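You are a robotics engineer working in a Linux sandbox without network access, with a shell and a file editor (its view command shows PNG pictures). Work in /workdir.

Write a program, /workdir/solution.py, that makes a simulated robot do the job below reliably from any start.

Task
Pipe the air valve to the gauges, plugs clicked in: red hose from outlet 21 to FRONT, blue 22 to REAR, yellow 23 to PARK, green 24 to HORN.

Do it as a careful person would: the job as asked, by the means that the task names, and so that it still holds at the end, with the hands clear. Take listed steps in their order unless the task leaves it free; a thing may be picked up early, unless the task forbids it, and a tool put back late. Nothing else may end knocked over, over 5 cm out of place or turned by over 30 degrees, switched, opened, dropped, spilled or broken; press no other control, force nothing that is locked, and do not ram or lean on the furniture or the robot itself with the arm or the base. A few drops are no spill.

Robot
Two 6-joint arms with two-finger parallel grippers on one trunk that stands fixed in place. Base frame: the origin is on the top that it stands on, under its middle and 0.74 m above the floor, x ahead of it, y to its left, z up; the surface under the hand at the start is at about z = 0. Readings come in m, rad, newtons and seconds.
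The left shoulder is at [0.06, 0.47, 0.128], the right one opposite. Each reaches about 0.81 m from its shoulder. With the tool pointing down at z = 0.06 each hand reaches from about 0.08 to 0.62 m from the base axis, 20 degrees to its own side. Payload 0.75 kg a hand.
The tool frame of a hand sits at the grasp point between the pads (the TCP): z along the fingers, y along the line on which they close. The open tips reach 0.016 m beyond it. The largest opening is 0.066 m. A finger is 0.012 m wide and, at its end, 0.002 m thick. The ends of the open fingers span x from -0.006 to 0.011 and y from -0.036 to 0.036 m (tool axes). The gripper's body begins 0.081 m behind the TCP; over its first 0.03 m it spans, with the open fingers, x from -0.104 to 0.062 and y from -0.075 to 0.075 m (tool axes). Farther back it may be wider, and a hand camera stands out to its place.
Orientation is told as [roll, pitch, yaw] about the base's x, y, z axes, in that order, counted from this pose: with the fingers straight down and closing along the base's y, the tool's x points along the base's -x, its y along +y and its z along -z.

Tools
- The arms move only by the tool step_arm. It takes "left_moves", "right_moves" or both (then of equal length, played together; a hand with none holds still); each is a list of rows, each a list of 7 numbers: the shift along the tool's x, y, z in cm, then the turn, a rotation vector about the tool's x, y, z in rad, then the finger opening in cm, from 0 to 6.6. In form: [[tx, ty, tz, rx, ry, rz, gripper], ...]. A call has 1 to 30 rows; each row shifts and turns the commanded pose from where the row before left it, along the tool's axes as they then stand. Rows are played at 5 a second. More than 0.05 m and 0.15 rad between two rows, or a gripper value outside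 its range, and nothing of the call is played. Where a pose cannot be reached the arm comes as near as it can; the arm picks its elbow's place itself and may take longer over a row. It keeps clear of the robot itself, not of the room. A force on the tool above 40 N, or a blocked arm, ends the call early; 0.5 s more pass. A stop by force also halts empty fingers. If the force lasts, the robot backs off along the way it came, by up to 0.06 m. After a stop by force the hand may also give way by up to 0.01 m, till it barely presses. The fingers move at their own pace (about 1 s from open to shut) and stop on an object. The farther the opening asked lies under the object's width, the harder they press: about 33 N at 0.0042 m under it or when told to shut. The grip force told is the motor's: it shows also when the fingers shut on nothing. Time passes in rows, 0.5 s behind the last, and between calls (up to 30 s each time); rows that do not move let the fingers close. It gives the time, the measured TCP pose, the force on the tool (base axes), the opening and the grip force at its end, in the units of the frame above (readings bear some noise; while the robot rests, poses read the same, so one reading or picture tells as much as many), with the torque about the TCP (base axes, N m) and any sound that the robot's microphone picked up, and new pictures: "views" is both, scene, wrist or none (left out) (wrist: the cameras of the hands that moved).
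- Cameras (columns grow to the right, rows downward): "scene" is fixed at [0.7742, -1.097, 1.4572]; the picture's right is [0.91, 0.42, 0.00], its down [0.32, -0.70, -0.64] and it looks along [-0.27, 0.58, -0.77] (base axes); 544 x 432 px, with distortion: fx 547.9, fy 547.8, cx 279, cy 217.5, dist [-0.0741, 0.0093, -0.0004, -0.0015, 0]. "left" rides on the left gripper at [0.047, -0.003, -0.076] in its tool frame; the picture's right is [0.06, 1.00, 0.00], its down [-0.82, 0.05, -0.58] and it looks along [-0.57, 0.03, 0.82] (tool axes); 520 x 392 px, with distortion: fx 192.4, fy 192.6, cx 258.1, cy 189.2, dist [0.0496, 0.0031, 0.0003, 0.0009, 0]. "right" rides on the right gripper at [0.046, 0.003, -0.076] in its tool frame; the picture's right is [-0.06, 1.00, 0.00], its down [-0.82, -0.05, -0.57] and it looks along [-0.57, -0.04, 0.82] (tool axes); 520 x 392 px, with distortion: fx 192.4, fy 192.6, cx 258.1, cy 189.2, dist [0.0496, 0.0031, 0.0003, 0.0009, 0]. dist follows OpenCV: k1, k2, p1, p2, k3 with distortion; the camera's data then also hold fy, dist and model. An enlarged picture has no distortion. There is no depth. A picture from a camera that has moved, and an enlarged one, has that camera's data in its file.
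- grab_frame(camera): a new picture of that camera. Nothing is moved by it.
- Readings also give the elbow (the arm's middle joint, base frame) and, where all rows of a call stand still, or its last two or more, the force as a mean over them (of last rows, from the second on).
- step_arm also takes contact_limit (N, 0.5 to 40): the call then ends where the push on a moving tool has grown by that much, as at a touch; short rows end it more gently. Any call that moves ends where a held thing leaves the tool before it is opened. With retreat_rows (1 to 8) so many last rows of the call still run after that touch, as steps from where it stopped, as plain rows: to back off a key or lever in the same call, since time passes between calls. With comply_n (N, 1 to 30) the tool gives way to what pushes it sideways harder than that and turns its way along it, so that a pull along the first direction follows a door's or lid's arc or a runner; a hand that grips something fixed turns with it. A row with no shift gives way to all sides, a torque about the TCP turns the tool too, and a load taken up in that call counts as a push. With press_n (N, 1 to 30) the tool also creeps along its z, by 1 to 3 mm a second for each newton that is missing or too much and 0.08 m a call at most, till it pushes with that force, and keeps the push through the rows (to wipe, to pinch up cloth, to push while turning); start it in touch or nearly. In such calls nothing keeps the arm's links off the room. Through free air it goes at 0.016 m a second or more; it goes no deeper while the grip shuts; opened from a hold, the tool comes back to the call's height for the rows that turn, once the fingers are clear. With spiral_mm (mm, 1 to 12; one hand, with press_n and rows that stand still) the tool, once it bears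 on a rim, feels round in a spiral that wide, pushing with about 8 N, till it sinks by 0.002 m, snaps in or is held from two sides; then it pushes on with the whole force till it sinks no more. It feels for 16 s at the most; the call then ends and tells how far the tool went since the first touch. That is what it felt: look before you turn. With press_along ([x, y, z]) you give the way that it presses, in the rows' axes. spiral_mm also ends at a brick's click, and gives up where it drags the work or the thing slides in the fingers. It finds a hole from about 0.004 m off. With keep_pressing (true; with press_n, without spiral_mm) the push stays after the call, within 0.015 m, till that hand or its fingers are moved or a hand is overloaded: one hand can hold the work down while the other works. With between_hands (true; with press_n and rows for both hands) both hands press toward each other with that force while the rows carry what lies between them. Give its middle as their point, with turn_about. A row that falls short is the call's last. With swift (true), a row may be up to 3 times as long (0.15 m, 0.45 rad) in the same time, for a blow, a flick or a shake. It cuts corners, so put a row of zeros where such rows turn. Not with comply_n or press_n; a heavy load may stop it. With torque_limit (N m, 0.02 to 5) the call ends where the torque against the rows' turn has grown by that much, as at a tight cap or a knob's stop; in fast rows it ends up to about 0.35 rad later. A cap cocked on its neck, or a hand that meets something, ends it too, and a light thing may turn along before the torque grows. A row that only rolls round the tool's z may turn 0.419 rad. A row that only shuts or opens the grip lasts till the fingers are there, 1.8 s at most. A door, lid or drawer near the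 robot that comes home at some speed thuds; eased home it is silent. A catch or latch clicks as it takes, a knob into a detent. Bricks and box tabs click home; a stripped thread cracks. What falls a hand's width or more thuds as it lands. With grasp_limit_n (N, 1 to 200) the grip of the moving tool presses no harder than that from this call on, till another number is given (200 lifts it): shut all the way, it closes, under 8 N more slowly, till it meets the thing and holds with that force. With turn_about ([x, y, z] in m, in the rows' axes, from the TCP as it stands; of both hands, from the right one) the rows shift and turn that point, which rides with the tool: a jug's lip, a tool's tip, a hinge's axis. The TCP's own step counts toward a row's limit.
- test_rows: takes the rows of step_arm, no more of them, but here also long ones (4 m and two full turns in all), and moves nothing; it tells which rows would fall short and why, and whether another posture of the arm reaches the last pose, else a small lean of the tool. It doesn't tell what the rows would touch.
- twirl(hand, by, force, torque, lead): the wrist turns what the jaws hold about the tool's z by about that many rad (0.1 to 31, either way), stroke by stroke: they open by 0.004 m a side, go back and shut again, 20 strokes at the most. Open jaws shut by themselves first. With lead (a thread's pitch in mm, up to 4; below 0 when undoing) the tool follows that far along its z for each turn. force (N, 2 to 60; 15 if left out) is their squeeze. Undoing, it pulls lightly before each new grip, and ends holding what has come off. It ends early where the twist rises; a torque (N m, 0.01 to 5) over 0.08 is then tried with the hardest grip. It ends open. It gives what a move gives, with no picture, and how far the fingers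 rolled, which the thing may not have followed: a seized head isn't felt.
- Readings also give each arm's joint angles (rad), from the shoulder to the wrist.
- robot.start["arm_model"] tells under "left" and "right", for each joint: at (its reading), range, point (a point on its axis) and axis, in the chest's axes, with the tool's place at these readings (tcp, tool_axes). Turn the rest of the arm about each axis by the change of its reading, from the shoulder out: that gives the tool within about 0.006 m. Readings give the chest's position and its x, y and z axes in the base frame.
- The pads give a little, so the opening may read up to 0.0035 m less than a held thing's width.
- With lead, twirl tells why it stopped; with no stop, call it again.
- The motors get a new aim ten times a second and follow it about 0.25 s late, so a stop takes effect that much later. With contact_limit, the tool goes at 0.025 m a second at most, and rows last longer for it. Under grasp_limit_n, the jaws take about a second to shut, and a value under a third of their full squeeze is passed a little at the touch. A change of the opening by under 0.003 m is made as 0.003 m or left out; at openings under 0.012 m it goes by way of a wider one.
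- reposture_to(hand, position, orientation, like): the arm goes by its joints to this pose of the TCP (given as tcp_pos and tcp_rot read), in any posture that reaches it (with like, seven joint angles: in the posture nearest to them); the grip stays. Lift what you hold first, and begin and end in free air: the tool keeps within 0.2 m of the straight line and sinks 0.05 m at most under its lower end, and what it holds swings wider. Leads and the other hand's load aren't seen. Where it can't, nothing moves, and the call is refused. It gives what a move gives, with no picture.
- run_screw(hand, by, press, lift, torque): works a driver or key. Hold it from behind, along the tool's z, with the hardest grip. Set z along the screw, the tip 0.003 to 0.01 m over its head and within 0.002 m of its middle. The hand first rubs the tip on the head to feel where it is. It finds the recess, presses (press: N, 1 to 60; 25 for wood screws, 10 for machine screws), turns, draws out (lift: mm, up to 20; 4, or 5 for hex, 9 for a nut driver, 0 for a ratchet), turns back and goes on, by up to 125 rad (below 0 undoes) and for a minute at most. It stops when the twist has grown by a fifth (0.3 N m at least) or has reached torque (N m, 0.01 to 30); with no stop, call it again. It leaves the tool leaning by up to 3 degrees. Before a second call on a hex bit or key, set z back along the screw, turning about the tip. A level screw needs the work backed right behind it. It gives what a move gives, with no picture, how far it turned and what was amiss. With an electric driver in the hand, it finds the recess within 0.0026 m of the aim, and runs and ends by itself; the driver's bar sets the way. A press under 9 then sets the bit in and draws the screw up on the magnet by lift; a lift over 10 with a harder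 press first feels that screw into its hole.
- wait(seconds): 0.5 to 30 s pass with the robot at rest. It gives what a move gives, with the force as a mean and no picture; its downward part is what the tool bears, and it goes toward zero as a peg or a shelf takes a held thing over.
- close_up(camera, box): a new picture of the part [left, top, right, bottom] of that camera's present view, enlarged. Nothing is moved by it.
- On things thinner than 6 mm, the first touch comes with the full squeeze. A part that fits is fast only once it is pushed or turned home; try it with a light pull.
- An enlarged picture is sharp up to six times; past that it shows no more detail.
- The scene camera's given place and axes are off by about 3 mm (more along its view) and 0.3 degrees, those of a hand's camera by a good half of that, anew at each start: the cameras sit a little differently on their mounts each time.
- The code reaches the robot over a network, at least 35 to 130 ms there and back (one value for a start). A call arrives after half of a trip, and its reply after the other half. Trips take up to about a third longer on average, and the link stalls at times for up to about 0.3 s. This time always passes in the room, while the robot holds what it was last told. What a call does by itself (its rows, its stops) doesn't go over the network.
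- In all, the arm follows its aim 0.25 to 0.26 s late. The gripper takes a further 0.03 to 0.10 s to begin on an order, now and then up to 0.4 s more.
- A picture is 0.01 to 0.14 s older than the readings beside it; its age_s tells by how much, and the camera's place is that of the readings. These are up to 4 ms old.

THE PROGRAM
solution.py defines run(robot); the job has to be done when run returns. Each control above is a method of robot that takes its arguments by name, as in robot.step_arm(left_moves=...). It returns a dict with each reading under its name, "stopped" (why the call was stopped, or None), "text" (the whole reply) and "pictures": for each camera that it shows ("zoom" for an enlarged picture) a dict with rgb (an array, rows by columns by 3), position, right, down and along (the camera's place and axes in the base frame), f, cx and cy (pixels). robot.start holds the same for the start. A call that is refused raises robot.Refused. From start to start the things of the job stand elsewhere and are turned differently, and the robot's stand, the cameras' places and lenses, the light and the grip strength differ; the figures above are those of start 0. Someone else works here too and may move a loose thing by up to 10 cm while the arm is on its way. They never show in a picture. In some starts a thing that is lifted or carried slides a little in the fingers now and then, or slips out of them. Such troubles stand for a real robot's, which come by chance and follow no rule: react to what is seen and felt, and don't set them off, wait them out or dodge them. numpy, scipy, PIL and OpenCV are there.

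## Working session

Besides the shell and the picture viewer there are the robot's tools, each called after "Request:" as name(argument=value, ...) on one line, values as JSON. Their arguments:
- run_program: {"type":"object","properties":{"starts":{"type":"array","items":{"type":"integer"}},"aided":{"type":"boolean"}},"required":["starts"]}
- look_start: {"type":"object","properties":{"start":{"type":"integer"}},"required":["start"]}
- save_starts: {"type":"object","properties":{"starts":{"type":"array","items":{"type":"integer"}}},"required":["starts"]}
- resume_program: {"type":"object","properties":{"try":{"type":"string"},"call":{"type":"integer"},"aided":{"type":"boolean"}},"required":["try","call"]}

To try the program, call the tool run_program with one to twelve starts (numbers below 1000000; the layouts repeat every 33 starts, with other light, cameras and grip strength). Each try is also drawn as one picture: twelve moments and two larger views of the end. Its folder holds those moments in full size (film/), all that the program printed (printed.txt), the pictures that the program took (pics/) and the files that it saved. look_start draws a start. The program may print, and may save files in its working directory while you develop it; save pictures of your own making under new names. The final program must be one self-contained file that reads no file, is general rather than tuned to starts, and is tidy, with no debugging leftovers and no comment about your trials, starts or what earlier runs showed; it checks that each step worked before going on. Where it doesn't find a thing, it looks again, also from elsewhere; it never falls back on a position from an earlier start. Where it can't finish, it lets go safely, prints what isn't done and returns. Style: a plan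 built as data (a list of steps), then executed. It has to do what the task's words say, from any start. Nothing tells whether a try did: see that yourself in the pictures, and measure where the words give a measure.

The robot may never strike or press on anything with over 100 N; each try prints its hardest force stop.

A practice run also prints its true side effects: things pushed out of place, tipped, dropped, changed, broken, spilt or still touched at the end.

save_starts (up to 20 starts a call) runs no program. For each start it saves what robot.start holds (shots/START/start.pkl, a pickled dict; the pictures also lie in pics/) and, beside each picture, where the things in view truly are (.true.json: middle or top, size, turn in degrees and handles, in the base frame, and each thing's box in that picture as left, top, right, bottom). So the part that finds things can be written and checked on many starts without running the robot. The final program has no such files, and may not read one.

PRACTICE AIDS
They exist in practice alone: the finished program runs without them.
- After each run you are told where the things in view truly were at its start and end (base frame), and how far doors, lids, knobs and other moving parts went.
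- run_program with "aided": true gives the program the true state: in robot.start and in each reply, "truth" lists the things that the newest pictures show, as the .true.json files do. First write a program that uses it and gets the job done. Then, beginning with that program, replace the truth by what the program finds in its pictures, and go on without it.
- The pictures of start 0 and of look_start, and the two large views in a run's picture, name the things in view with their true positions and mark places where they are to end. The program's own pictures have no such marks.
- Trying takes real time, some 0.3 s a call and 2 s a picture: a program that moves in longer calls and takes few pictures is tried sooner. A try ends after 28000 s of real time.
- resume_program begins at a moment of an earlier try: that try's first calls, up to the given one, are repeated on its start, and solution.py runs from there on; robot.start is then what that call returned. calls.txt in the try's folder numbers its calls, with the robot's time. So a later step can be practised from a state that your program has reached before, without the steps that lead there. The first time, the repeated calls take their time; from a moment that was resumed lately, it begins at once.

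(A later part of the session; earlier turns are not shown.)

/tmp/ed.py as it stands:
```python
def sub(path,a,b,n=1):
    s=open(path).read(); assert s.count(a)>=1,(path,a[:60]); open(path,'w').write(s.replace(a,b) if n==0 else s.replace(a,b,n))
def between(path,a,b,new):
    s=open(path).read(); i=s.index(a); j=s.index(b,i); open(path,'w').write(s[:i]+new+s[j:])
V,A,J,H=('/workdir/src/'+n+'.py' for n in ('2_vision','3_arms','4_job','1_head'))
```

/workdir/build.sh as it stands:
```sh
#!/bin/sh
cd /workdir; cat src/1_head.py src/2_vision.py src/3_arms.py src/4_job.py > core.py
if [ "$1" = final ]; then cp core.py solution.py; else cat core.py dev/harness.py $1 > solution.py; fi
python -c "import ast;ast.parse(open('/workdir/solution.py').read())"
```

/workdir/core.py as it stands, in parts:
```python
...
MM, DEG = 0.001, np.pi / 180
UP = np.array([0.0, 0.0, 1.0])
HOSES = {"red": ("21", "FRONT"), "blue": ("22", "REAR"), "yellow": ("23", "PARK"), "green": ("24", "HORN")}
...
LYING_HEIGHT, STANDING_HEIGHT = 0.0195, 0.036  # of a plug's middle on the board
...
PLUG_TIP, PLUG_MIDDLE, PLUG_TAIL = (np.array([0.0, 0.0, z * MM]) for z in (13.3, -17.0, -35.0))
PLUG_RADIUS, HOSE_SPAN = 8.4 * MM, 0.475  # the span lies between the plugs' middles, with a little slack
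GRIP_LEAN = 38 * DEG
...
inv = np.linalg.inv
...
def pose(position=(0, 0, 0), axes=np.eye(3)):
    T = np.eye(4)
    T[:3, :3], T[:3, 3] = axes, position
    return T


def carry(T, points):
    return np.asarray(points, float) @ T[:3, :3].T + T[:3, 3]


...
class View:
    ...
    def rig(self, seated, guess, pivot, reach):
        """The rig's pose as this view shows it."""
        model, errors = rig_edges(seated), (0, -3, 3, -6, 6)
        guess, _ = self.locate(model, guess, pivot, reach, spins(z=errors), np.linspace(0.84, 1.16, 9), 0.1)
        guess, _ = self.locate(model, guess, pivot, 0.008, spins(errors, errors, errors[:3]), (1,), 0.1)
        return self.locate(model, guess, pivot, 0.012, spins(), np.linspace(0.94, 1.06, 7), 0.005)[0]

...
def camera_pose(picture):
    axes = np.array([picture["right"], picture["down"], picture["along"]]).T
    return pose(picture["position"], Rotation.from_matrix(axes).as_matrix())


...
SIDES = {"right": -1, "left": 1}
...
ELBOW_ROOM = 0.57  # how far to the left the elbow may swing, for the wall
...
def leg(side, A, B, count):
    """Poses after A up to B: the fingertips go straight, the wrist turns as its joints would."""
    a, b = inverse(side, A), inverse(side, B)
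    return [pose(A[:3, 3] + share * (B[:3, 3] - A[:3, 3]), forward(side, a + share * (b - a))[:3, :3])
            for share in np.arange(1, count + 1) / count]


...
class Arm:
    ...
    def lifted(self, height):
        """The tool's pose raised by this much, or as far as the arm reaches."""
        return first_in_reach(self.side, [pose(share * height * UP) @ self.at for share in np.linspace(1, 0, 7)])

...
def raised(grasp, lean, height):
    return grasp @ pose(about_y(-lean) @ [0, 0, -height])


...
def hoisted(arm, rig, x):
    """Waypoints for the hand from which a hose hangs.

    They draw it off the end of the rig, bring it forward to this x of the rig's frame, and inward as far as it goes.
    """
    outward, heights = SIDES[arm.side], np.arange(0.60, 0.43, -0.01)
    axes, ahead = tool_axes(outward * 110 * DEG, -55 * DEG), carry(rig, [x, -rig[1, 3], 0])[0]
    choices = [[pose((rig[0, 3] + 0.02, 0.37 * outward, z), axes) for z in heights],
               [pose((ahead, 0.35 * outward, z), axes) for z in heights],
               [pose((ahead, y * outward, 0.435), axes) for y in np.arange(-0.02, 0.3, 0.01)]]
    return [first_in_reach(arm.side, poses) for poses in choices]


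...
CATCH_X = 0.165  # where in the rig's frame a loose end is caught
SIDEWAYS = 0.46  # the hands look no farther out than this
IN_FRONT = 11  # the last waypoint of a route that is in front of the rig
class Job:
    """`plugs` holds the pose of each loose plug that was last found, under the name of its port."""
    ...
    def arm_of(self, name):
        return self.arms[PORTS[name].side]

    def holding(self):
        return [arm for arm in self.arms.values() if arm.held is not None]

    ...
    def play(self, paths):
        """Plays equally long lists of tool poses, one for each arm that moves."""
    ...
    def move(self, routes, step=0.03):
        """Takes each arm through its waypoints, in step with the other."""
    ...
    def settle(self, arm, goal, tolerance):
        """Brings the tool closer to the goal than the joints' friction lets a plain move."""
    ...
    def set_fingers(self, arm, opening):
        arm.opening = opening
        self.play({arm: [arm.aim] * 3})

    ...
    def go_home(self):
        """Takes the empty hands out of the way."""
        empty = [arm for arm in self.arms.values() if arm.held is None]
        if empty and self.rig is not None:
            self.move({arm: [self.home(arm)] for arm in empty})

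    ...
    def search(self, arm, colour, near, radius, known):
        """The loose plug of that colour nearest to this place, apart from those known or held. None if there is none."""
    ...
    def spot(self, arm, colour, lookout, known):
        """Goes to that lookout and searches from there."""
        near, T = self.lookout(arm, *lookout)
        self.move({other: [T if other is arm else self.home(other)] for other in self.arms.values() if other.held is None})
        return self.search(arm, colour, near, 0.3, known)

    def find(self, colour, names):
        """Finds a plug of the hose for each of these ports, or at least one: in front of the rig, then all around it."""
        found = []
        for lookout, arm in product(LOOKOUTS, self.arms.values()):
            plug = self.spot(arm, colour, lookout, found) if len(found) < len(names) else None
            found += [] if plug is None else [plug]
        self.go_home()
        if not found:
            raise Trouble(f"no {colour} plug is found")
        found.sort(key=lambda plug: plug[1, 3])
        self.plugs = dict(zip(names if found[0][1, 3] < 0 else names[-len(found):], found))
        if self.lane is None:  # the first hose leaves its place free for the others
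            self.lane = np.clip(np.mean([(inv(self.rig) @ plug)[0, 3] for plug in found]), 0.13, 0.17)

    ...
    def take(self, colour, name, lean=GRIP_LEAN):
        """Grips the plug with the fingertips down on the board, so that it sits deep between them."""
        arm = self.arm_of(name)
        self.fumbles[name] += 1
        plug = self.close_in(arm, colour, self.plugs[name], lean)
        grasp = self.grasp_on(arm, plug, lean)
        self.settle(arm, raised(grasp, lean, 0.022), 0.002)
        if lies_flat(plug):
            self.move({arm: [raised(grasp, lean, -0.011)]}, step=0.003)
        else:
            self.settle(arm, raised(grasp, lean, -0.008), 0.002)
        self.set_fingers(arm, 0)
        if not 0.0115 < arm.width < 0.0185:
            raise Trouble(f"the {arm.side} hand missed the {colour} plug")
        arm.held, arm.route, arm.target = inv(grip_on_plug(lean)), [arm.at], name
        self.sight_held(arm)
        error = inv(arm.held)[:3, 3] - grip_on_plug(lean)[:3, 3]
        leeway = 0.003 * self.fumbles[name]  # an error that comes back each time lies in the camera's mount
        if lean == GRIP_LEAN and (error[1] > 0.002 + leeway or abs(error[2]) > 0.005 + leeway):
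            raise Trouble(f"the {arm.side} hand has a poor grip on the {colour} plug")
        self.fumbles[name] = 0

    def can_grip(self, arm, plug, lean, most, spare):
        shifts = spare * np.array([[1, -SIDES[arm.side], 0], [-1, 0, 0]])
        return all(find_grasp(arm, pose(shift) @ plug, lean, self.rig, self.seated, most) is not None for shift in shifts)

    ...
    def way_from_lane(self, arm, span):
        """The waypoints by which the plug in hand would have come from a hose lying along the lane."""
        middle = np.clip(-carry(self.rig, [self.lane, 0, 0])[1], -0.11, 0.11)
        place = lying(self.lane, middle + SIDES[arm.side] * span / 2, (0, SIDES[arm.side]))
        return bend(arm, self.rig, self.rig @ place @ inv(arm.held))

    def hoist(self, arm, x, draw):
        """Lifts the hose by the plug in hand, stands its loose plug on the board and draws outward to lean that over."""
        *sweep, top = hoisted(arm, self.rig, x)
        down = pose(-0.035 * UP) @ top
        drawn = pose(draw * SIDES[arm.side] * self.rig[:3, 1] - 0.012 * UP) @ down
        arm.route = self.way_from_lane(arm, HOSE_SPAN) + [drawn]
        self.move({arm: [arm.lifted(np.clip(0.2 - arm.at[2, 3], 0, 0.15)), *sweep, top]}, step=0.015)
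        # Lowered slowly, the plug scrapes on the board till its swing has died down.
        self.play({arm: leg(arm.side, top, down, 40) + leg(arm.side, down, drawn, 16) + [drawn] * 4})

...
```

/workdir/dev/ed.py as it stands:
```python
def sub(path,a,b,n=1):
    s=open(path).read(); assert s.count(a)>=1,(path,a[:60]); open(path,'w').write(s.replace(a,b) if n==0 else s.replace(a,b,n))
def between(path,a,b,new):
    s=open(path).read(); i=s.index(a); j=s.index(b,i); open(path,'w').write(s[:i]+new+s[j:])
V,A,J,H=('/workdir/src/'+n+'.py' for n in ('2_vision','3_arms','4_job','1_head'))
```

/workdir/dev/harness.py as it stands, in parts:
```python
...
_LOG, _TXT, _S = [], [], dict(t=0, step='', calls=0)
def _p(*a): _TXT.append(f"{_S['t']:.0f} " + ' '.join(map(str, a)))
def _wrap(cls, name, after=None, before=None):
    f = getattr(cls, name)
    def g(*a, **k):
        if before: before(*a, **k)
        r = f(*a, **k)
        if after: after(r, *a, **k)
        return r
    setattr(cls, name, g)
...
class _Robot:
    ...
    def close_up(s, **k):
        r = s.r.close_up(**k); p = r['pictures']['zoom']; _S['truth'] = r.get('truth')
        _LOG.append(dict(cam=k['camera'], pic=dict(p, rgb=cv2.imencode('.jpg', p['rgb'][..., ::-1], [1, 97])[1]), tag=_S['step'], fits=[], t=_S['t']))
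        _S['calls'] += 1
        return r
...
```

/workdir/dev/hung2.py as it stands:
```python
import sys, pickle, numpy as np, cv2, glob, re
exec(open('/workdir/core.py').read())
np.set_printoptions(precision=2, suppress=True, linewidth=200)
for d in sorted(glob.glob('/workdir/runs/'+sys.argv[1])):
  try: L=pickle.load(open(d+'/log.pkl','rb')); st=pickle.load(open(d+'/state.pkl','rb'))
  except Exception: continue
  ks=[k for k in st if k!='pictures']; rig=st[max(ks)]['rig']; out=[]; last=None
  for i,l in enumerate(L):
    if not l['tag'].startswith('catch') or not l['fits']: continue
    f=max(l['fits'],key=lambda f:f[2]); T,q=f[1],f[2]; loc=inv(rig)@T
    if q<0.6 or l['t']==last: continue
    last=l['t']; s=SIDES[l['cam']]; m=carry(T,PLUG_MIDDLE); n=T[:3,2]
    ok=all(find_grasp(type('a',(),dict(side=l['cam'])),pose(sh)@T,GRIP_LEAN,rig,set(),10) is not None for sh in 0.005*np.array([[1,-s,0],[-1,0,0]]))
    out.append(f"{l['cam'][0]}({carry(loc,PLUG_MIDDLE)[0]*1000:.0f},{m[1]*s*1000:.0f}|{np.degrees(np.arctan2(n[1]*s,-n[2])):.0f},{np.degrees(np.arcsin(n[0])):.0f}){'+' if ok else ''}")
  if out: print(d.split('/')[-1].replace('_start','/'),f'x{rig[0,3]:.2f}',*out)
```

View /workdir/view/a.png

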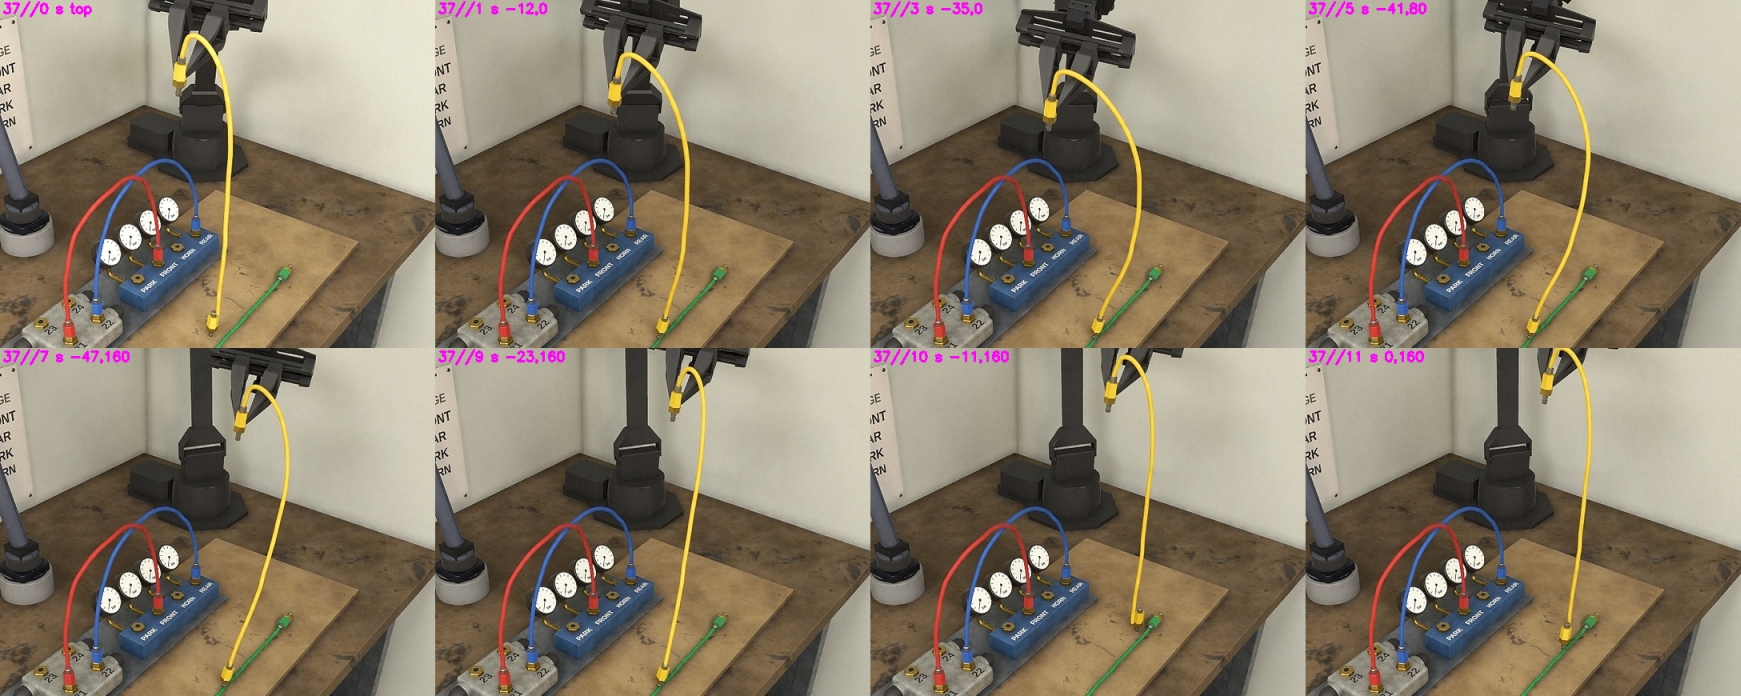

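```bash
cd /workdir
cd dev; python - <<'E'
from ed import *
between(J, '''    def hoist(self, arm, x, draw):''', '''        self.go_home()
        y = SIDES[arm.side] * min(0.40''', '''    def hoist(self, arm, x):
        """Lifts the hose by the plug in hand and stands its loose plug on the board."""
        *sweep, top = hoisted(arm, self.rig, x)
        down = pose(-0.04 * UP) @ top
        drawn = pose(DRAW * SIDES[arm.side] * self.rig[:3, 1]) @ down
        arm.route = self.way_from_lane(arm, HOSE_SPAN) + [drawn]
        self.move({arm: [arm.lifted(np.clip(0.2 - arm.at[2, 3], 0, 0.15)), *sweep, top]}, step=0.015)
        # Lowered slowly, the plug scrapes on the board till its swing has died down.
        self.play({arm: leg(arm.side, top, down, 45) + leg(arm.side, down, drawn, 10) + [drawn] * 4})

    def stand_up(self, arm, other, colour):
        """Takes up the hoisted hose's slack till the other hand sees its loose plug upright. Gives that plug, or None."""
        y = SIDES[other.side] * (inv(self.rig) @ arm.at)[1, 3] + DRAW + 0.03
        for rise in (0, 0.018, 0.012, 0.012):
            self.move({arm: [pose(rise * UP) @ arm.aim] * 4}, step=0.002)
            plug = self.spot(other, colour, (CATCH_X, y, 0.23, 44, STANDING_HEIGHT), [])
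            if plug is None or -plug[2, 2] > np.cos(22 * DEG):
                break
        return plug

    def catch(self, arm):
        """Takes the loose end of the hose in hand with the other hand and makes an arch of it, or lays it out straight."""
        colour, name = next((colour, name) for colour, names in HOSES.items() for name in names
                            if arm.target in names and name != arm.target)
        other, x = self.arm_of(name), CATCH_X - 0.035
        for _ in range(7):
            self.go_home()
            self.hoist(arm, x)
            plug = self.stand_up(arm, other, colour)
            error = -0.025 if plug is None else carry(inv(self.rig) @ plug, PLUG_MIDDLE)[0] - CATCH_X
            if plug is not None and error > -0.04 and self.can_grip(other, plug, GRIP_LEAN, 10, 0.008):
                self.plugs[name] = plug
                self.take(colour, name)
                other.route = self.way_from_lane(other, HOSE_SPAN) + [other.lifted(0.06)]
                self.move({hand: hand.route[:-3:-1] for hand in (arm, other)}, step=0.02)
                arm.route, other.route = arm.route[:-1], other.route[:-1]
                return
            x = np.clip(x - 0.8 * error, 0.08, 0.21)
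''')
sub(J, '''SIDEWAYS = 0.46''', '''DRAW = 0.07  # how far a hoisted hose is drawn away from the hand that catches it
SIDEWAYS = 0.46''')
sub(J, "0.435), axes) for y in", "0.44), axes) for y in")
sub(J, "self.settle(arm, raised(grasp, lean, -0.008), 0.002)", "self.settle(arm, raised(grasp, lean, -0.006), 0.002)")
E
cd ..; cat > dev/inj2.py <<'E'

# ---- drop bench (dev only): two forced drops per hose during bring
_INJ = dict(n=Counter(), armed=None)
_PER, _CAP = 2, 1700
def _truth(job, tag):
    R = job.robot; keep = _S['step']; _S['step'] = tag
    sc = R.start['pictures']['scene']; c = carry(inv(camera_pose(sc)), job.rig[:3, 3] + [0.15, 0.0, 0.20]); c = c[:2] / c[2] * sc['f'] + [sc['cx'], sc['cy']]
    x, y = np.clip(c - [140, 111], 0, [544 - 280, 432 - 222]); R.close_up(camera='scene', box=[int(x), int(y), int(x) + 280, int(y) + 222])
    _S['step'] = keep
_pick, _play = Job.pick_up, Job.play
def _pick2(job, colour, names):
    _S['colour'] = colour
    if 'rng' not in _INJ: _INJ['rng'] = np.random.default_rng(int(abs(job.robot.start['left_tcp_pos'][0]) * 1e5))
    _pick(job, colour, names)
    if _INJ['n'][colour] < _PER and len(names) == 2:
        r = _INJ['rng']; _INJ['armed'] = (r.choice(['left', 'right']), r.uniform(0.1, 1))
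def _play2(job, paths):
    now = _INJ['armed']; N = len(next(iter(paths.values())))
    if now and len(job.holding()) == 2 and len(paths) == 2 and all(len(a.route) == 14 for a in paths):
        _INJ['armed'] = None; _INJ['n'][_S['colour']] += 1; n = max(1, int(now[1] * N)); arm = job.arms[now[0]]
        _play(job, {a: p[:n] for a, p in paths.items()})
        _p('INJECT', _S['colour'], arm.side, n, N); held, arm.held = arm.held, None
        job.set_fingers(arm, 3.0); job.play({arm: [arm.aim] * 3}); arm.held = held; job.set_fingers(arm, 0)
    _play(job, paths)
def _seen(r, job, arm, colour, lookout, known):
    if not job.holding(): return
    P = [t for t in _S.get('truth') or [] if t['name'] == colour + ' hose plug' and t['centre'][2] < 0.25]
    h = job.holding()[0].at[:3, 3]; s = SIDES[arm.side]
    seen = None if r is None else f"({carry(inv(job.rig) @ r, PLUG_MIDDLE)[0]*1000:.0f},{carry(r, PLUG_MIDDLE)[1]*s*1000:.0f}|{np.degrees(np.arctan2(r[1, 2]*s, -r[2, 2])):.0f},{np.degrees(np.arcsin(r[0, 2])):.0f})"
    _p('HUNG', arm.side[0], f'hand {(h[0]-job.rig[0,3])*1000:.0f},{h[1]*s*1000:.0f},{h[2]*1000:.0f}', seen, [(round(t['centre'][2] * 1000), t.get('tilt')) for t in P])
_wrap(Job, 'spot', _seen)
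_wrap(Job, 'stand_up', lambda r, job, *a: _truth(job, 'hung'))
_wrap(Job, 'close_in', lambda r, job, *a: job.holding() and job.holding()[0].at[2, 3] > 0.3 and _truth(job, 'near'))
Job.pick_up, Job.play = _pick2, _play2
MISHAPS = 30
def _cap(job, *a, **k):
    if _S["t"] > _CAP: raise RuntimeError('time cap')
_wrap(Job, 'move', before=_cap)
import builtins as _b
def print(*a, **k):
    if a and str(a[0]).startswith(('seated', 'EXC', 'Not done')): _b.print(*a, **k)
E
./build.sh dev/inj2.py
```

```text
(no output)
```

Request:
run_program(starts=[337,102,340,332,349,338], aided=true)

```text
start 337: the program ran to its end; ended at 1716 s after 723 calls; force stops 0; side effects: none; picture: runs/055_start337/film.png
truly, at the start (base frame, m): red air hose middle [0.408, 0.01, 0.016]; red hose plug middle [0.42, -0.243, 0.019], turned -87.0 degrees; red hose plug middle [0.398, 0.263, 0.019], turned -86.0 degrees; blue air hose middle [0.488, 0.013, 0.016]; blue hose plug middle [0.5, -0.24, 0.019], turned -86.0 degrees; blue hose plug middle [0.478, 0.267, 0.019], turned -86.0 degrees; yellow air hose middle [0.371, -0.056, 0.016]; yellow hose plug middle [0.383, -0.309, 0.019], turned -87.0 degrees; yellow hose plug middle [0.361, 0.198, 0.019], turned -86.0 degrees; green air hose middle [0.451, -0.052, 0.016]; green hose plug middle [0.462, -0.306, 0.019], turned -87.0 degrees; green hose plug middle [0.441, 0.201, 0.019], turned -86.0 degrees; air valve test rig middle [0.264, -0.028, 0.058], turned 92.0 degrees; air valve job board middle [0.352, -0.024, 0.006], turned 92.0 degrees
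truly, at the end (base frame, m): red air hose middle [0.264, -0.045, 0.182]; red hose plug middle [0.302, -0.178, 0.07], turned 134.0 degrees; blue air hose middle [0.271, 0.007, 0.182]; blue hose plug middle [0.3, -0.118, 0.07], turned 58.0 degrees; blue hose plug middle [0.278, 0.157, 0.07], turned 113.0 degrees; yellow air hose middle [0.556, -0.257, 0.006]; yellow hose plug middle [0.496, -0.445, 0.007], turned 80.0 degrees; yellow hose plug middle [0.474, -0.088, 0.019], turned 118.0 degrees; green air hose middle [0.422, 0.012, 0.016]; green hose plug middle [0.461, -0.238, 0.019], turned -85.0 degrees; green hose plug middle [0.361, 0.258, 0.019], turned -74.0 degrees; air valve job board middle [0.353, -0.025, 0.006], turned 92.0 degrees; air valve test rig middle [0.264, -0.029, 0.058], turned 92.0 degrees
EXC RuntimeError('time cap')
seated 4 real 4464

start 102: the program ran to its end; ended at 1701 s after 655 calls; force stops 0; side effects: air green hose a is still touched; picture: runs/055_start102/film.png
truly, at the start (base frame, m): red air hose middle [0.392, 0.069, 0.016]; red hose plug middle [0.383, -0.184, 0.019], turned -92.0 degrees; red hose plug middle [0.403, 0.322, 0.019], turned -91.0 degrees; blue air hose middle [0.472, 0.066, 0.016]; blue hose plug middle [0.463, -0.187, 0.019], turned -91.0 degrees; blue hose plug middle [0.483, 0.319, 0.019], turned -91.0 degrees; yellow air hose middle [0.35, 0.007, 0.016]; yellow hose plug middle [0.34, -0.247, 0.019], turned -92.0 degrees; yellow hose plug middle [0.36, 0.26, 0.019], turned -91.0 degrees; green air hose middle [0.429, 0.003, 0.016]; green hose plug middle [0.42, -0.25, 0.019], turned -92.0 degrees; green hose plug middle [0.44, 0.257, 0.019], turned -91.0 degrees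; air valve test rig middle [0.246, 0.043, 0.058], turned 88.0 degrees; air valve job board middle [0.333, 0.039, 0.006], turned 88.0 degrees
truly, at the end (base frame, m): red air hose middle [0.237, 0.022, 0.077]; red hose plug middle [0.271, -0.109, 0.07], turned 121.0 degrees; red hose plug middle [0.27, 0.116, 0.07], turned 27.0 degrees; blue air hose middle [0.208, 0.089, 0.128]; blue hose plug middle [0.273, -0.049, 0.07], turned 56.0 degrees; blue hose plug middle [0.274, 0.226, 0.07], turned 45.0 degrees; yellow air hose middle [0.163, -0.027, 0.13]; yellow hose plug middle [0.211, -0.107, 0.07], turned -169.0 degrees; yellow hose plug middle [0.267, 0.061, 0.07], turned -9.0 degrees; green air hose middle [0.43, -0.016, 0.248]; green hose plug middle [0.365, -0.09, 0.327], turned 85.0 degrees; green hose plug middle [0.498, -0.035, 0.023], turned 35.0 degrees; air valve test rig middle [0.245, 0.042, 0.058], turned 88.0 degrees; air valve job board middle [0.333, 0.039, 0.006], turned 88.0 degrees
EXC RuntimeError('time cap')
seated 6 real 4372

start 340: the program ran to its end; ended at 1723 s after 670 calls; force stops 0; side effects: air yellow hose a is still touched; picture: runs/055_start340/film.png
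truly, at the start (base frame, m): red air hose middle [0.382, 0.184, 0.016]; red hose plug middle [0.379, -0.07, 0.019], turned -90.0 degrees; red hose plug middle [0.387, 0.437, 0.019], turned -89.0 degrees; blue air hose middle [0.462, 0.182, 0.016]; blue hose plug middle [0.459, -0.071, 0.019], turned -90.0 degrees; blue hose plug middle [0.467, 0.436, 0.019], turned -89.0 degrees; yellow air hose middle [0.341, 0.12, 0.016]; yellow hose plug middle [0.338, -0.133, 0.019], turned -90.0 degrees; yellow hose plug middle [0.346, 0.374, 0.019], turned -89.0 degrees; green air hose middle [0.421, 0.119, 0.016]; green hose plug middle [0.418, -0.134, 0.019], turned -90.0 degrees; green hose plug middle [0.426, 0.372, 0.019], turned -89.0 degrees; air valve test rig middle [0.237, 0.154, 0.058], turned 89.0 degrees; air valve job board middle [0.325, 0.153, 0.006], turned 89.0 degrees
truly, at the end (base frame, m): red air hose middle [0.201, 0.126, 0.108]; red hose plug middle [0.266, 0.002, 0.071], turned 128.0 degrees; red hose plug middle [0.259, 0.228, 0.07], turned 36.0 degrees; blue air hose middle [0.199, 0.216, 0.13]; blue hose plug middle [0.266, 0.063, 0.071], turned 115.0 degrees; blue hose plug middle [0.261, 0.338, 0.071], turned -11.0 degrees; yellow air hose middle [0.428, 0.033, 0.276]; yellow hose plug middle [0.365, -0.041, 0.376], turned 72.0 degrees; yellow hose plug middle [0.432, 0.056, 0.036], turned 20.0 degrees; green air hose middle [0.349, 0.095, 0.016]; green hose plug middle [0.41, -0.146, 0.019], turned -62.0 degrees; green hose plug middle [0.341, 0.347, 0.019], turned -88.0 degrees; air valve job board middle [0.325, 0.152, 0.006], turned 89.0 degrees; air valve test rig middle [0.236, 0.153, 0.058], turned 89.0 degrees
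EXC RuntimeError('time cap')
seated 4 real 4274

start 332: the program ran to its end; ended at 1702 s after 760 calls; force stops 0; side effects: none; picture: runs/055_start332/film.png
truly, at the start (base frame, m): red air hose middle [0.4, -0.052, 0.016]; red hose plug middle [0.404, -0.306, 0.019], turned -89.0 degrees; red hose plug middle [0.397, 0.201, 0.019], turned -88.0 degrees; blue air hose middle [0.48, -0.051, 0.016]; blue hose plug middle [0.484, -0.305, 0.019], turned -88.0 degrees; blue hose plug middle [0.477, 0.202, 0.019], turned -88.0 degrees; yellow air hose middle [0.36, -0.117, 0.016]; yellow hose plug middle [0.364, -0.37, 0.019], turned -89.0 degrees; yellow hose plug middle [0.358, 0.137, 0.019], turned -88.0 degrees; green air hose middle [0.44, -0.116, 0.016]; green hose plug middle [0.444, -0.369, 0.019], turned -89.0 degrees; green hose plug middle [0.438, 0.138, 0.019], turned -88.0 degrees; air valve test rig middle [0.255, -0.086, 0.058], turned 91.0 degrees; air valve job board middle [0.343, -0.085, 0.006], turned 91.0 degrees
truly, at the end (base frame, m): red air hose middle [0.212, -0.118, 0.126]; red hose plug middle [0.288, -0.236, 0.07], turned -55.0 degrees; red hose plug middle [0.275, -0.011, 0.07], turned -79.0 degrees; blue air hose middle [0.479, -0.051, 0.016]; blue hose plug middle [0.485, -0.305, 0.019], turned -87.0 degrees; blue hose plug middle [0.476, 0.202, 0.019], turned -90.0 degrees; yellow air hose middle [0.339, -0.123, 0.016]; yellow hose plug middle [0.346, -0.376, 0.019], turned -87.0 degrees; yellow hose plug middle [0.331, 0.131, 0.019], turned -89.0 degrees; green air hose middle [0.424, -0.119, 0.016]; green hose plug middle [0.403, -0.371, 0.019], turned -96.0 degrees; green hose plug middle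 [0.425, 0.134, 0.019], turned -85.0 degrees; air valve job board middle [0.342, -0.085, 0.006], turned 91.0 degrees; air valve test rig middle [0.253, -0.087, 0.058], turned 91.0 degrees
EXC RuntimeError('time cap')
seated 2 real 3806

start 349: the program ran to its end; ended at 1704 s after 642 calls; force stops 0; side effects: air yellow hose a is still touched; air yellow hose b is still touched; picture: runs/055_start349/film.png
truly, at the start (base frame, m): red air hose middle [0.433, -0.003, 0.016]; red hose plug middle [0.432, -0.257, 0.019], turned -90.0 degrees; red hose plug middle [0.435, 0.25, 0.019], turned -89.0 degrees; blue air hose middle [0.513, -0.004, 0.016]; blue hose plug middle [0.512, -0.257, 0.019], turned -89.0 degrees; blue hose plug middle [0.515, 0.25, 0.019], turned -89.0 degrees; yellow air hose middle [0.392, -0.067, 0.016]; yellow hose plug middle [0.392, -0.321, 0.019], turned -90.0 degrees; yellow hose plug middle [0.394, 0.186, 0.019], turned -89.0 degrees; green air hose middle [0.472, -0.068, 0.016]; green hose plug middle [0.472, -0.321, 0.019], turned -90.0 degrees; green hose plug middle [0.474, 0.186, 0.019], turned -89.0 degrees; air valve test rig middle [0.287, -0.035, 0.058], turned 90.0 degrees; air valve job board middle [0.375, -0.035, 0.006], turned 90.0 degrees
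truly, at the end (base frame, m): red air hose middle [0.269, -0.094, 0.101]; red hose plug middle [0.317, -0.186, 0.07], turned 127.0 degrees; red hose plug middle [0.309, 0.04, 0.07], turned 37.0 degrees; blue air hose middle [0.279, 0.03, 0.126]; blue hose plug middle [0.317, -0.126, 0.07], turned 64.0 degrees; blue hose plug middle [0.31, 0.15, 0.07], turned -10.0 degrees; yellow air hose middle [0.225, -0.07, 0.162]; yellow hose plug middle [0.257, -0.185, 0.07], turned 136.0 degrees; yellow hose plug middle [0.309, -0.015, 0.075], turned -5.0 degrees; green air hose middle [0.472, -0.068, 0.016]; green hose plug middle [0.471, -0.322, 0.019], turned -88.0 degrees; green hose plug middle [0.48, 0.185, 0.019], turned -92.0 degrees; air valve test rig middle [0.286, -0.035, 0.058], turned 90.0 degrees; air valve job board middle [0.375, -0.035, 0.006], turned 90.0 degrees
EXC RuntimeError('time cap')
seated 5 real 4402

start 338: the program ran to its end; ended at 1703 s after 670 calls; force stops 6, the hardest at 40 N; side effects: none; picture: runs/055_start338/film.png
truly, at the start (base frame, m): red air hose middle [0.378, -0.034, 0.016]; red hose plug middle [0.383, -0.287, 0.019], turned -88.0 degrees; red hose plug middle [0.375, 0.22, 0.019], turned -87.0 degrees; blue air hose middle [0.458, -0.033, 0.016]; blue hose plug middle [0.463, -0.286, 0.019], turned -88.0 degrees; blue hose plug middle [0.455, 0.221, 0.019], turned -88.0 degrees; yellow air hose middle [0.339, -0.098, 0.016]; yellow hose plug middle [0.344, -0.352, 0.019], turned -88.0 degrees; yellow hose plug middle [0.336, 0.155, 0.019], turned -88.0 degrees; green air hose middle [0.419, -0.097, 0.016]; green hose plug middle [0.424, -0.351, 0.019], turned -88.0 degrees; green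 hose plug middle [0.416, 0.156, 0.019], turned -88.0 degrees; air valve test rig middle [0.233, -0.068, 0.058], turned 91.0 degrees; air valve job board middle [0.321, -0.067, 0.006], turned 91.0 degrees
truly, at the end (base frame, m): red air hose middle [0.388, -0.226, 0.073]; red hose plug middle [0.458, -0.202, 0.023], turned -23.0 degrees; red hose plug middle [0.292, -0.107, 0.07], turned 144.0 degrees; blue air hose middle [0.389, 0.01, 0.017]; blue hose plug middle [0.314, -0.23, 0.019], turned -24.0 degrees; blue hose plug middle [0.47, 0.232, 0.02], turned 117.0 degrees; yellow air hose middle [0.399, -0.098, 0.016]; yellow hose plug middle [0.41, -0.349, 0.019], turned -94.0 degrees; yellow hose plug middle [0.323, 0.138, 0.019], turned -57.0 degrees; green air hose middle [0.463, -0.1, 0.016]; green hose plug middle [0.442, -0.351, 0.019], turned -108.0 degrees; green hose plug middle [0.455, 0.153, 0.019], turned -85.0 degrees; air valve test rig middle [0.249, -0.172, 0.058], turned 73.0 degrees; air valve job board middle [0.321, -0.067, 0.006], turned 91.0 degrees
EXC RuntimeError('time cap')
seated 2 real 4052
```

```bash
cd /workdir; cat > dev/bench.py <<'E'
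import sys, glob, re
for d in sorted(glob.glob('/workdir/runs/'+sys.argv[1])):
    out=[]; prev=''; incatch=False
    for l in open(d+'/trace.txt'):
        w=l.split()
        if len(w)<2: continue
        if w[1]=='INJECT': out.append(f'\n {w[0]} DROP {w[2][0]} {w[3][0]}')
        elif w[1]=='HUNG':
            m=re.search(r'hand (\S+) (\S+)',l); h=m[1].split(','); key=h[0][:-1] 
            out.append(('>' if prev=='HUNG' else f'x{h[0]}:')+(m[2].strip('()') if m[2]!='None' else '?'))
        elif w[1]=='STEP' and w[2]=='catch': incatch=True
        elif w[1]=='STEP' and w[2]=='find': incatch=False; out.append('find')
        elif w[1]=='STEP' and w[2]=='shift': out.append('shift')
        elif w[1]=='STEP' and w[2]=='let_go': out.append('IN')
        elif w[1]=='held' and incatch:
            m=re.search(r'\] (\S+) off \[(.*?)\]',l); o=m[2].split(); out.append(f'GRIP[{float(m[1]):.0f},{float(o[1]):.0f},{float(o[2]):.0f}]'); incatch=False
        elif w[1]=='TROUBLE' and not (prev=='INJECT'): out.append('!'+w[0]+'{'+re.sub(r'the |hand |plug |a move was stopped: stopped in |on |has a ','',' '.join(w[2:]))[:26]+'}')
        if w[1] in('HUNG','INJECT','TROUBLE') or (w[1]=='moved' and 'UNREACH' not in l and False): prev=w[1]
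        elif w[1]=='STEP' or (w[1]=='HOIST'): prev=''
        if w[1]=='HUNG': t=int(w[0])
        if w[1]=='moved' and prev=='HUNG' and int(w[0])-t>14: prev=''
    print(d.split('/')[-1],' '.join(out).replace(' >','>'))
E
python dev/bench.py '055_*'
```

```text
055_start102 find 
 66 DROP r r x129:104,87|-1,-22 x126:98,81|9,-10 x185:200,44|-4,-11 GRIP[56,-7,2] 
 204 DROP r l x127:? x149:? x171:190,-19|-37,-28>? x192:211,-38|-37,-29>205,-40|-38,-28>205,-40|-37,-27>205,-41|-38,-27 GRIP[51,-7,1] IN IN find 
 624 DROP b r x131:? x151:? x173:176,51|-3,-11 GRIP[54,-8,2] 
 817 DROP b r x132:177,109|6,1 GRIP[52,-7,2] IN IN find 
 1096 DROP y l x129:109,17|-7,-25>127,22|-4,-8 !1158{yellow is no longer where } x129:171,96|4,-3 !1224{left missed yellow plug} x130:152,81|3,-5 GRIP[50,-7,1] 
 1297 DROP y r x130:175,84|33,-46>181,-9|29,-39>164,-1|35,-43>163,8|34,-44 x132:152,12|25,-47>166,-1|35,-44>165,-2|36,-43>164,-3|36,-43 x131:166,16|35,-45>165,1|19,-41>164,1|30,-42>164,0|28,-42 GRIP[52,-5,3] IN IN find !1697{slipped out of left hand}
055_start332 find 
 62 DROP r r x122:186,42|-4,-8 GRIP[58,-5,1] 
 134 DROP r l x127:182,-6|39,-27>178,-11|36,-27>177,-11|37,-27>175,-13|39,-27 x121:235,90|47,-21>? x140:? x162:182,-61|36,-30>223,-40|36,-23>205,-42|35,-26>205,-42|35,-26 x130:202,-2|41,-21>164,-17|35,-28>176,-11|37,-26>174,-10|35,-26 x121:175,4|37,-26>169,-0|36,-26>169,-0|41,-26>169,-1|39,-26 x119:167,7|40,-30>165,2|33,-28>164,6|37,-28>164,2|40,-28 find shift find shift find shift find shift find shift find shift !882{a red is out of reach} find shift find shift !975{slipped out of left hand} find shift find shift find shift find shift find shift find shift !1246{a red is out of reach} find shift find shift find shift find shift find !1482{right poor grip red plug} find IN IN find
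055_start337 find 
 67 DROP r l find 
 145 DROP r l x130:? x149:189,54|3,0 GRIP[54,-3,1] IN IN find !433{slipped out of right hand} find 
 503 DROP b r x121:166,11|-17,-1 GRIP[48,-6,1] 
 574 DROP b r x122:173,56|-7,-2 GRIP[58,-2,1] !677{has turned in left hand} find IN IN find shift find !957{left cannot grip where it } find 
 1030 DROP y r x126:147,83|14,3 GRIP[49,-2,0] 
 1132 DROP y l x131:188,-12|33,-39>183,-24|31,-37>179,-27|32,-38>179,-26|30,-38 x120:183,-1|45,-37>173,-14|35,-36>169,-17|33,-37>169,-16|34,-37 x114:182,0|41,-34>169,-17|36,-35>165,-20|37,-35>164,-23|36,-35 x115:183,-28|49,-30>172,-34|44,-30>168,-35|44,-30>168,-35|44,-30 x112:181,-20|48,-28>168,-30|45,-30>165,-34|39,-30>164,-38|44,-29 x113:182,-23|49,-28>167,-32|40,-30>166,-34|40,-30>165,-37|45,-30 x113:181,-25|47,-28>171,-35|44,-28>165,-34|44,-30>164,-37|43,-30 find
055_start338 find 
 59 DROP r l x128:180,92|-2,-16 GRIP[53,-6,2] 
 129 DROP r l find shift find !220{right missed red plug} find shift find shift find shift find !364{left missed red plug} find IN IN find 
 568 DROP b r x123:231,106|-0,2 !631{right missed blue plug} x124:200,83|3,-8 GRIP[53,-4,-1] 
 698 DROP b r x124:? x144:213,96|5,-2 GRIP[52,-7,0] !848{port 22 is not seen} !856{row 21 (right hand): force} !860{row 18 (right hand): force} !864{row 17 (right hand): force} !868{row 18 (right hand): force} !872{row 17 (right hand): force} !876{row 17 (right hand): force} find !1069{a blue is out of reach} find !1245{a blue is out of reach} find !1393{a blue is out of reach} find !1539{a blue is out of reach} find !1698{a blue is out of reach}
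055_start340 find shift find 
 112 DROP r l x127:150,79|-4,-10 GRIP[51,-7,2] 
 200 DROP r l x127:149,91|4,-13 GRIP[51,-6,1] IN IN find shift find 
 502 DROP b r x126:98,99|7,-12 x181:194,57|-3,-1 GRIP[52,-5,2] 
 615 DROP b l x125:? x146:? x166:? x188:214,-26|-43,-30>? x210:? x208:238,-9|-43,-30>213,-72|-43,-29>237,-41|-38,-22>233,-46|-39,-23 x151:201,8|-48,-39>189,2|-34,-31>189,-2|-35,-30>191,-2|-35,-30 find shift find shift find shift find shift find shift find shift !1461{a blue is out of reach} find IN IN find
055_start349 find 
 72 DROP r r x127:158,64|0,-11 GRIP[52,-5,2] 
 148 DROP r r x128:146,76|-0,-14 GRIP[55,2,-2] IN IN find 
 378 DROP b r x124:? x146:142,55|4,-22 x141:140,40|9,-6 GRIP[51,-5,-0] 
 531 DROP b l x130:169,-23|-22,-46>168,-25|-19,-47>? x151:167,-75|-27,-50>? x174:203,-77|-22,-50>210,-76|-18,-47>212,-75|-16,-48>213,-74|-18,-47 x136:178,-22|-19,-46>174,-25|-19,-46>174,-24|-19,-46>174,-25|-19,-46 GRIP[52,-8,-0] IN IN find shift find !1079{slipped out of left hand} find shift find !1208{slipped out of left hand} x134:? x154:? x176:? x197:215,7|1,-6 GRIP[55,-4,-2] 
 1482 DROP y l x136:? x157:179,51|2,-3 GRIP[53,-6,-0] IN
```

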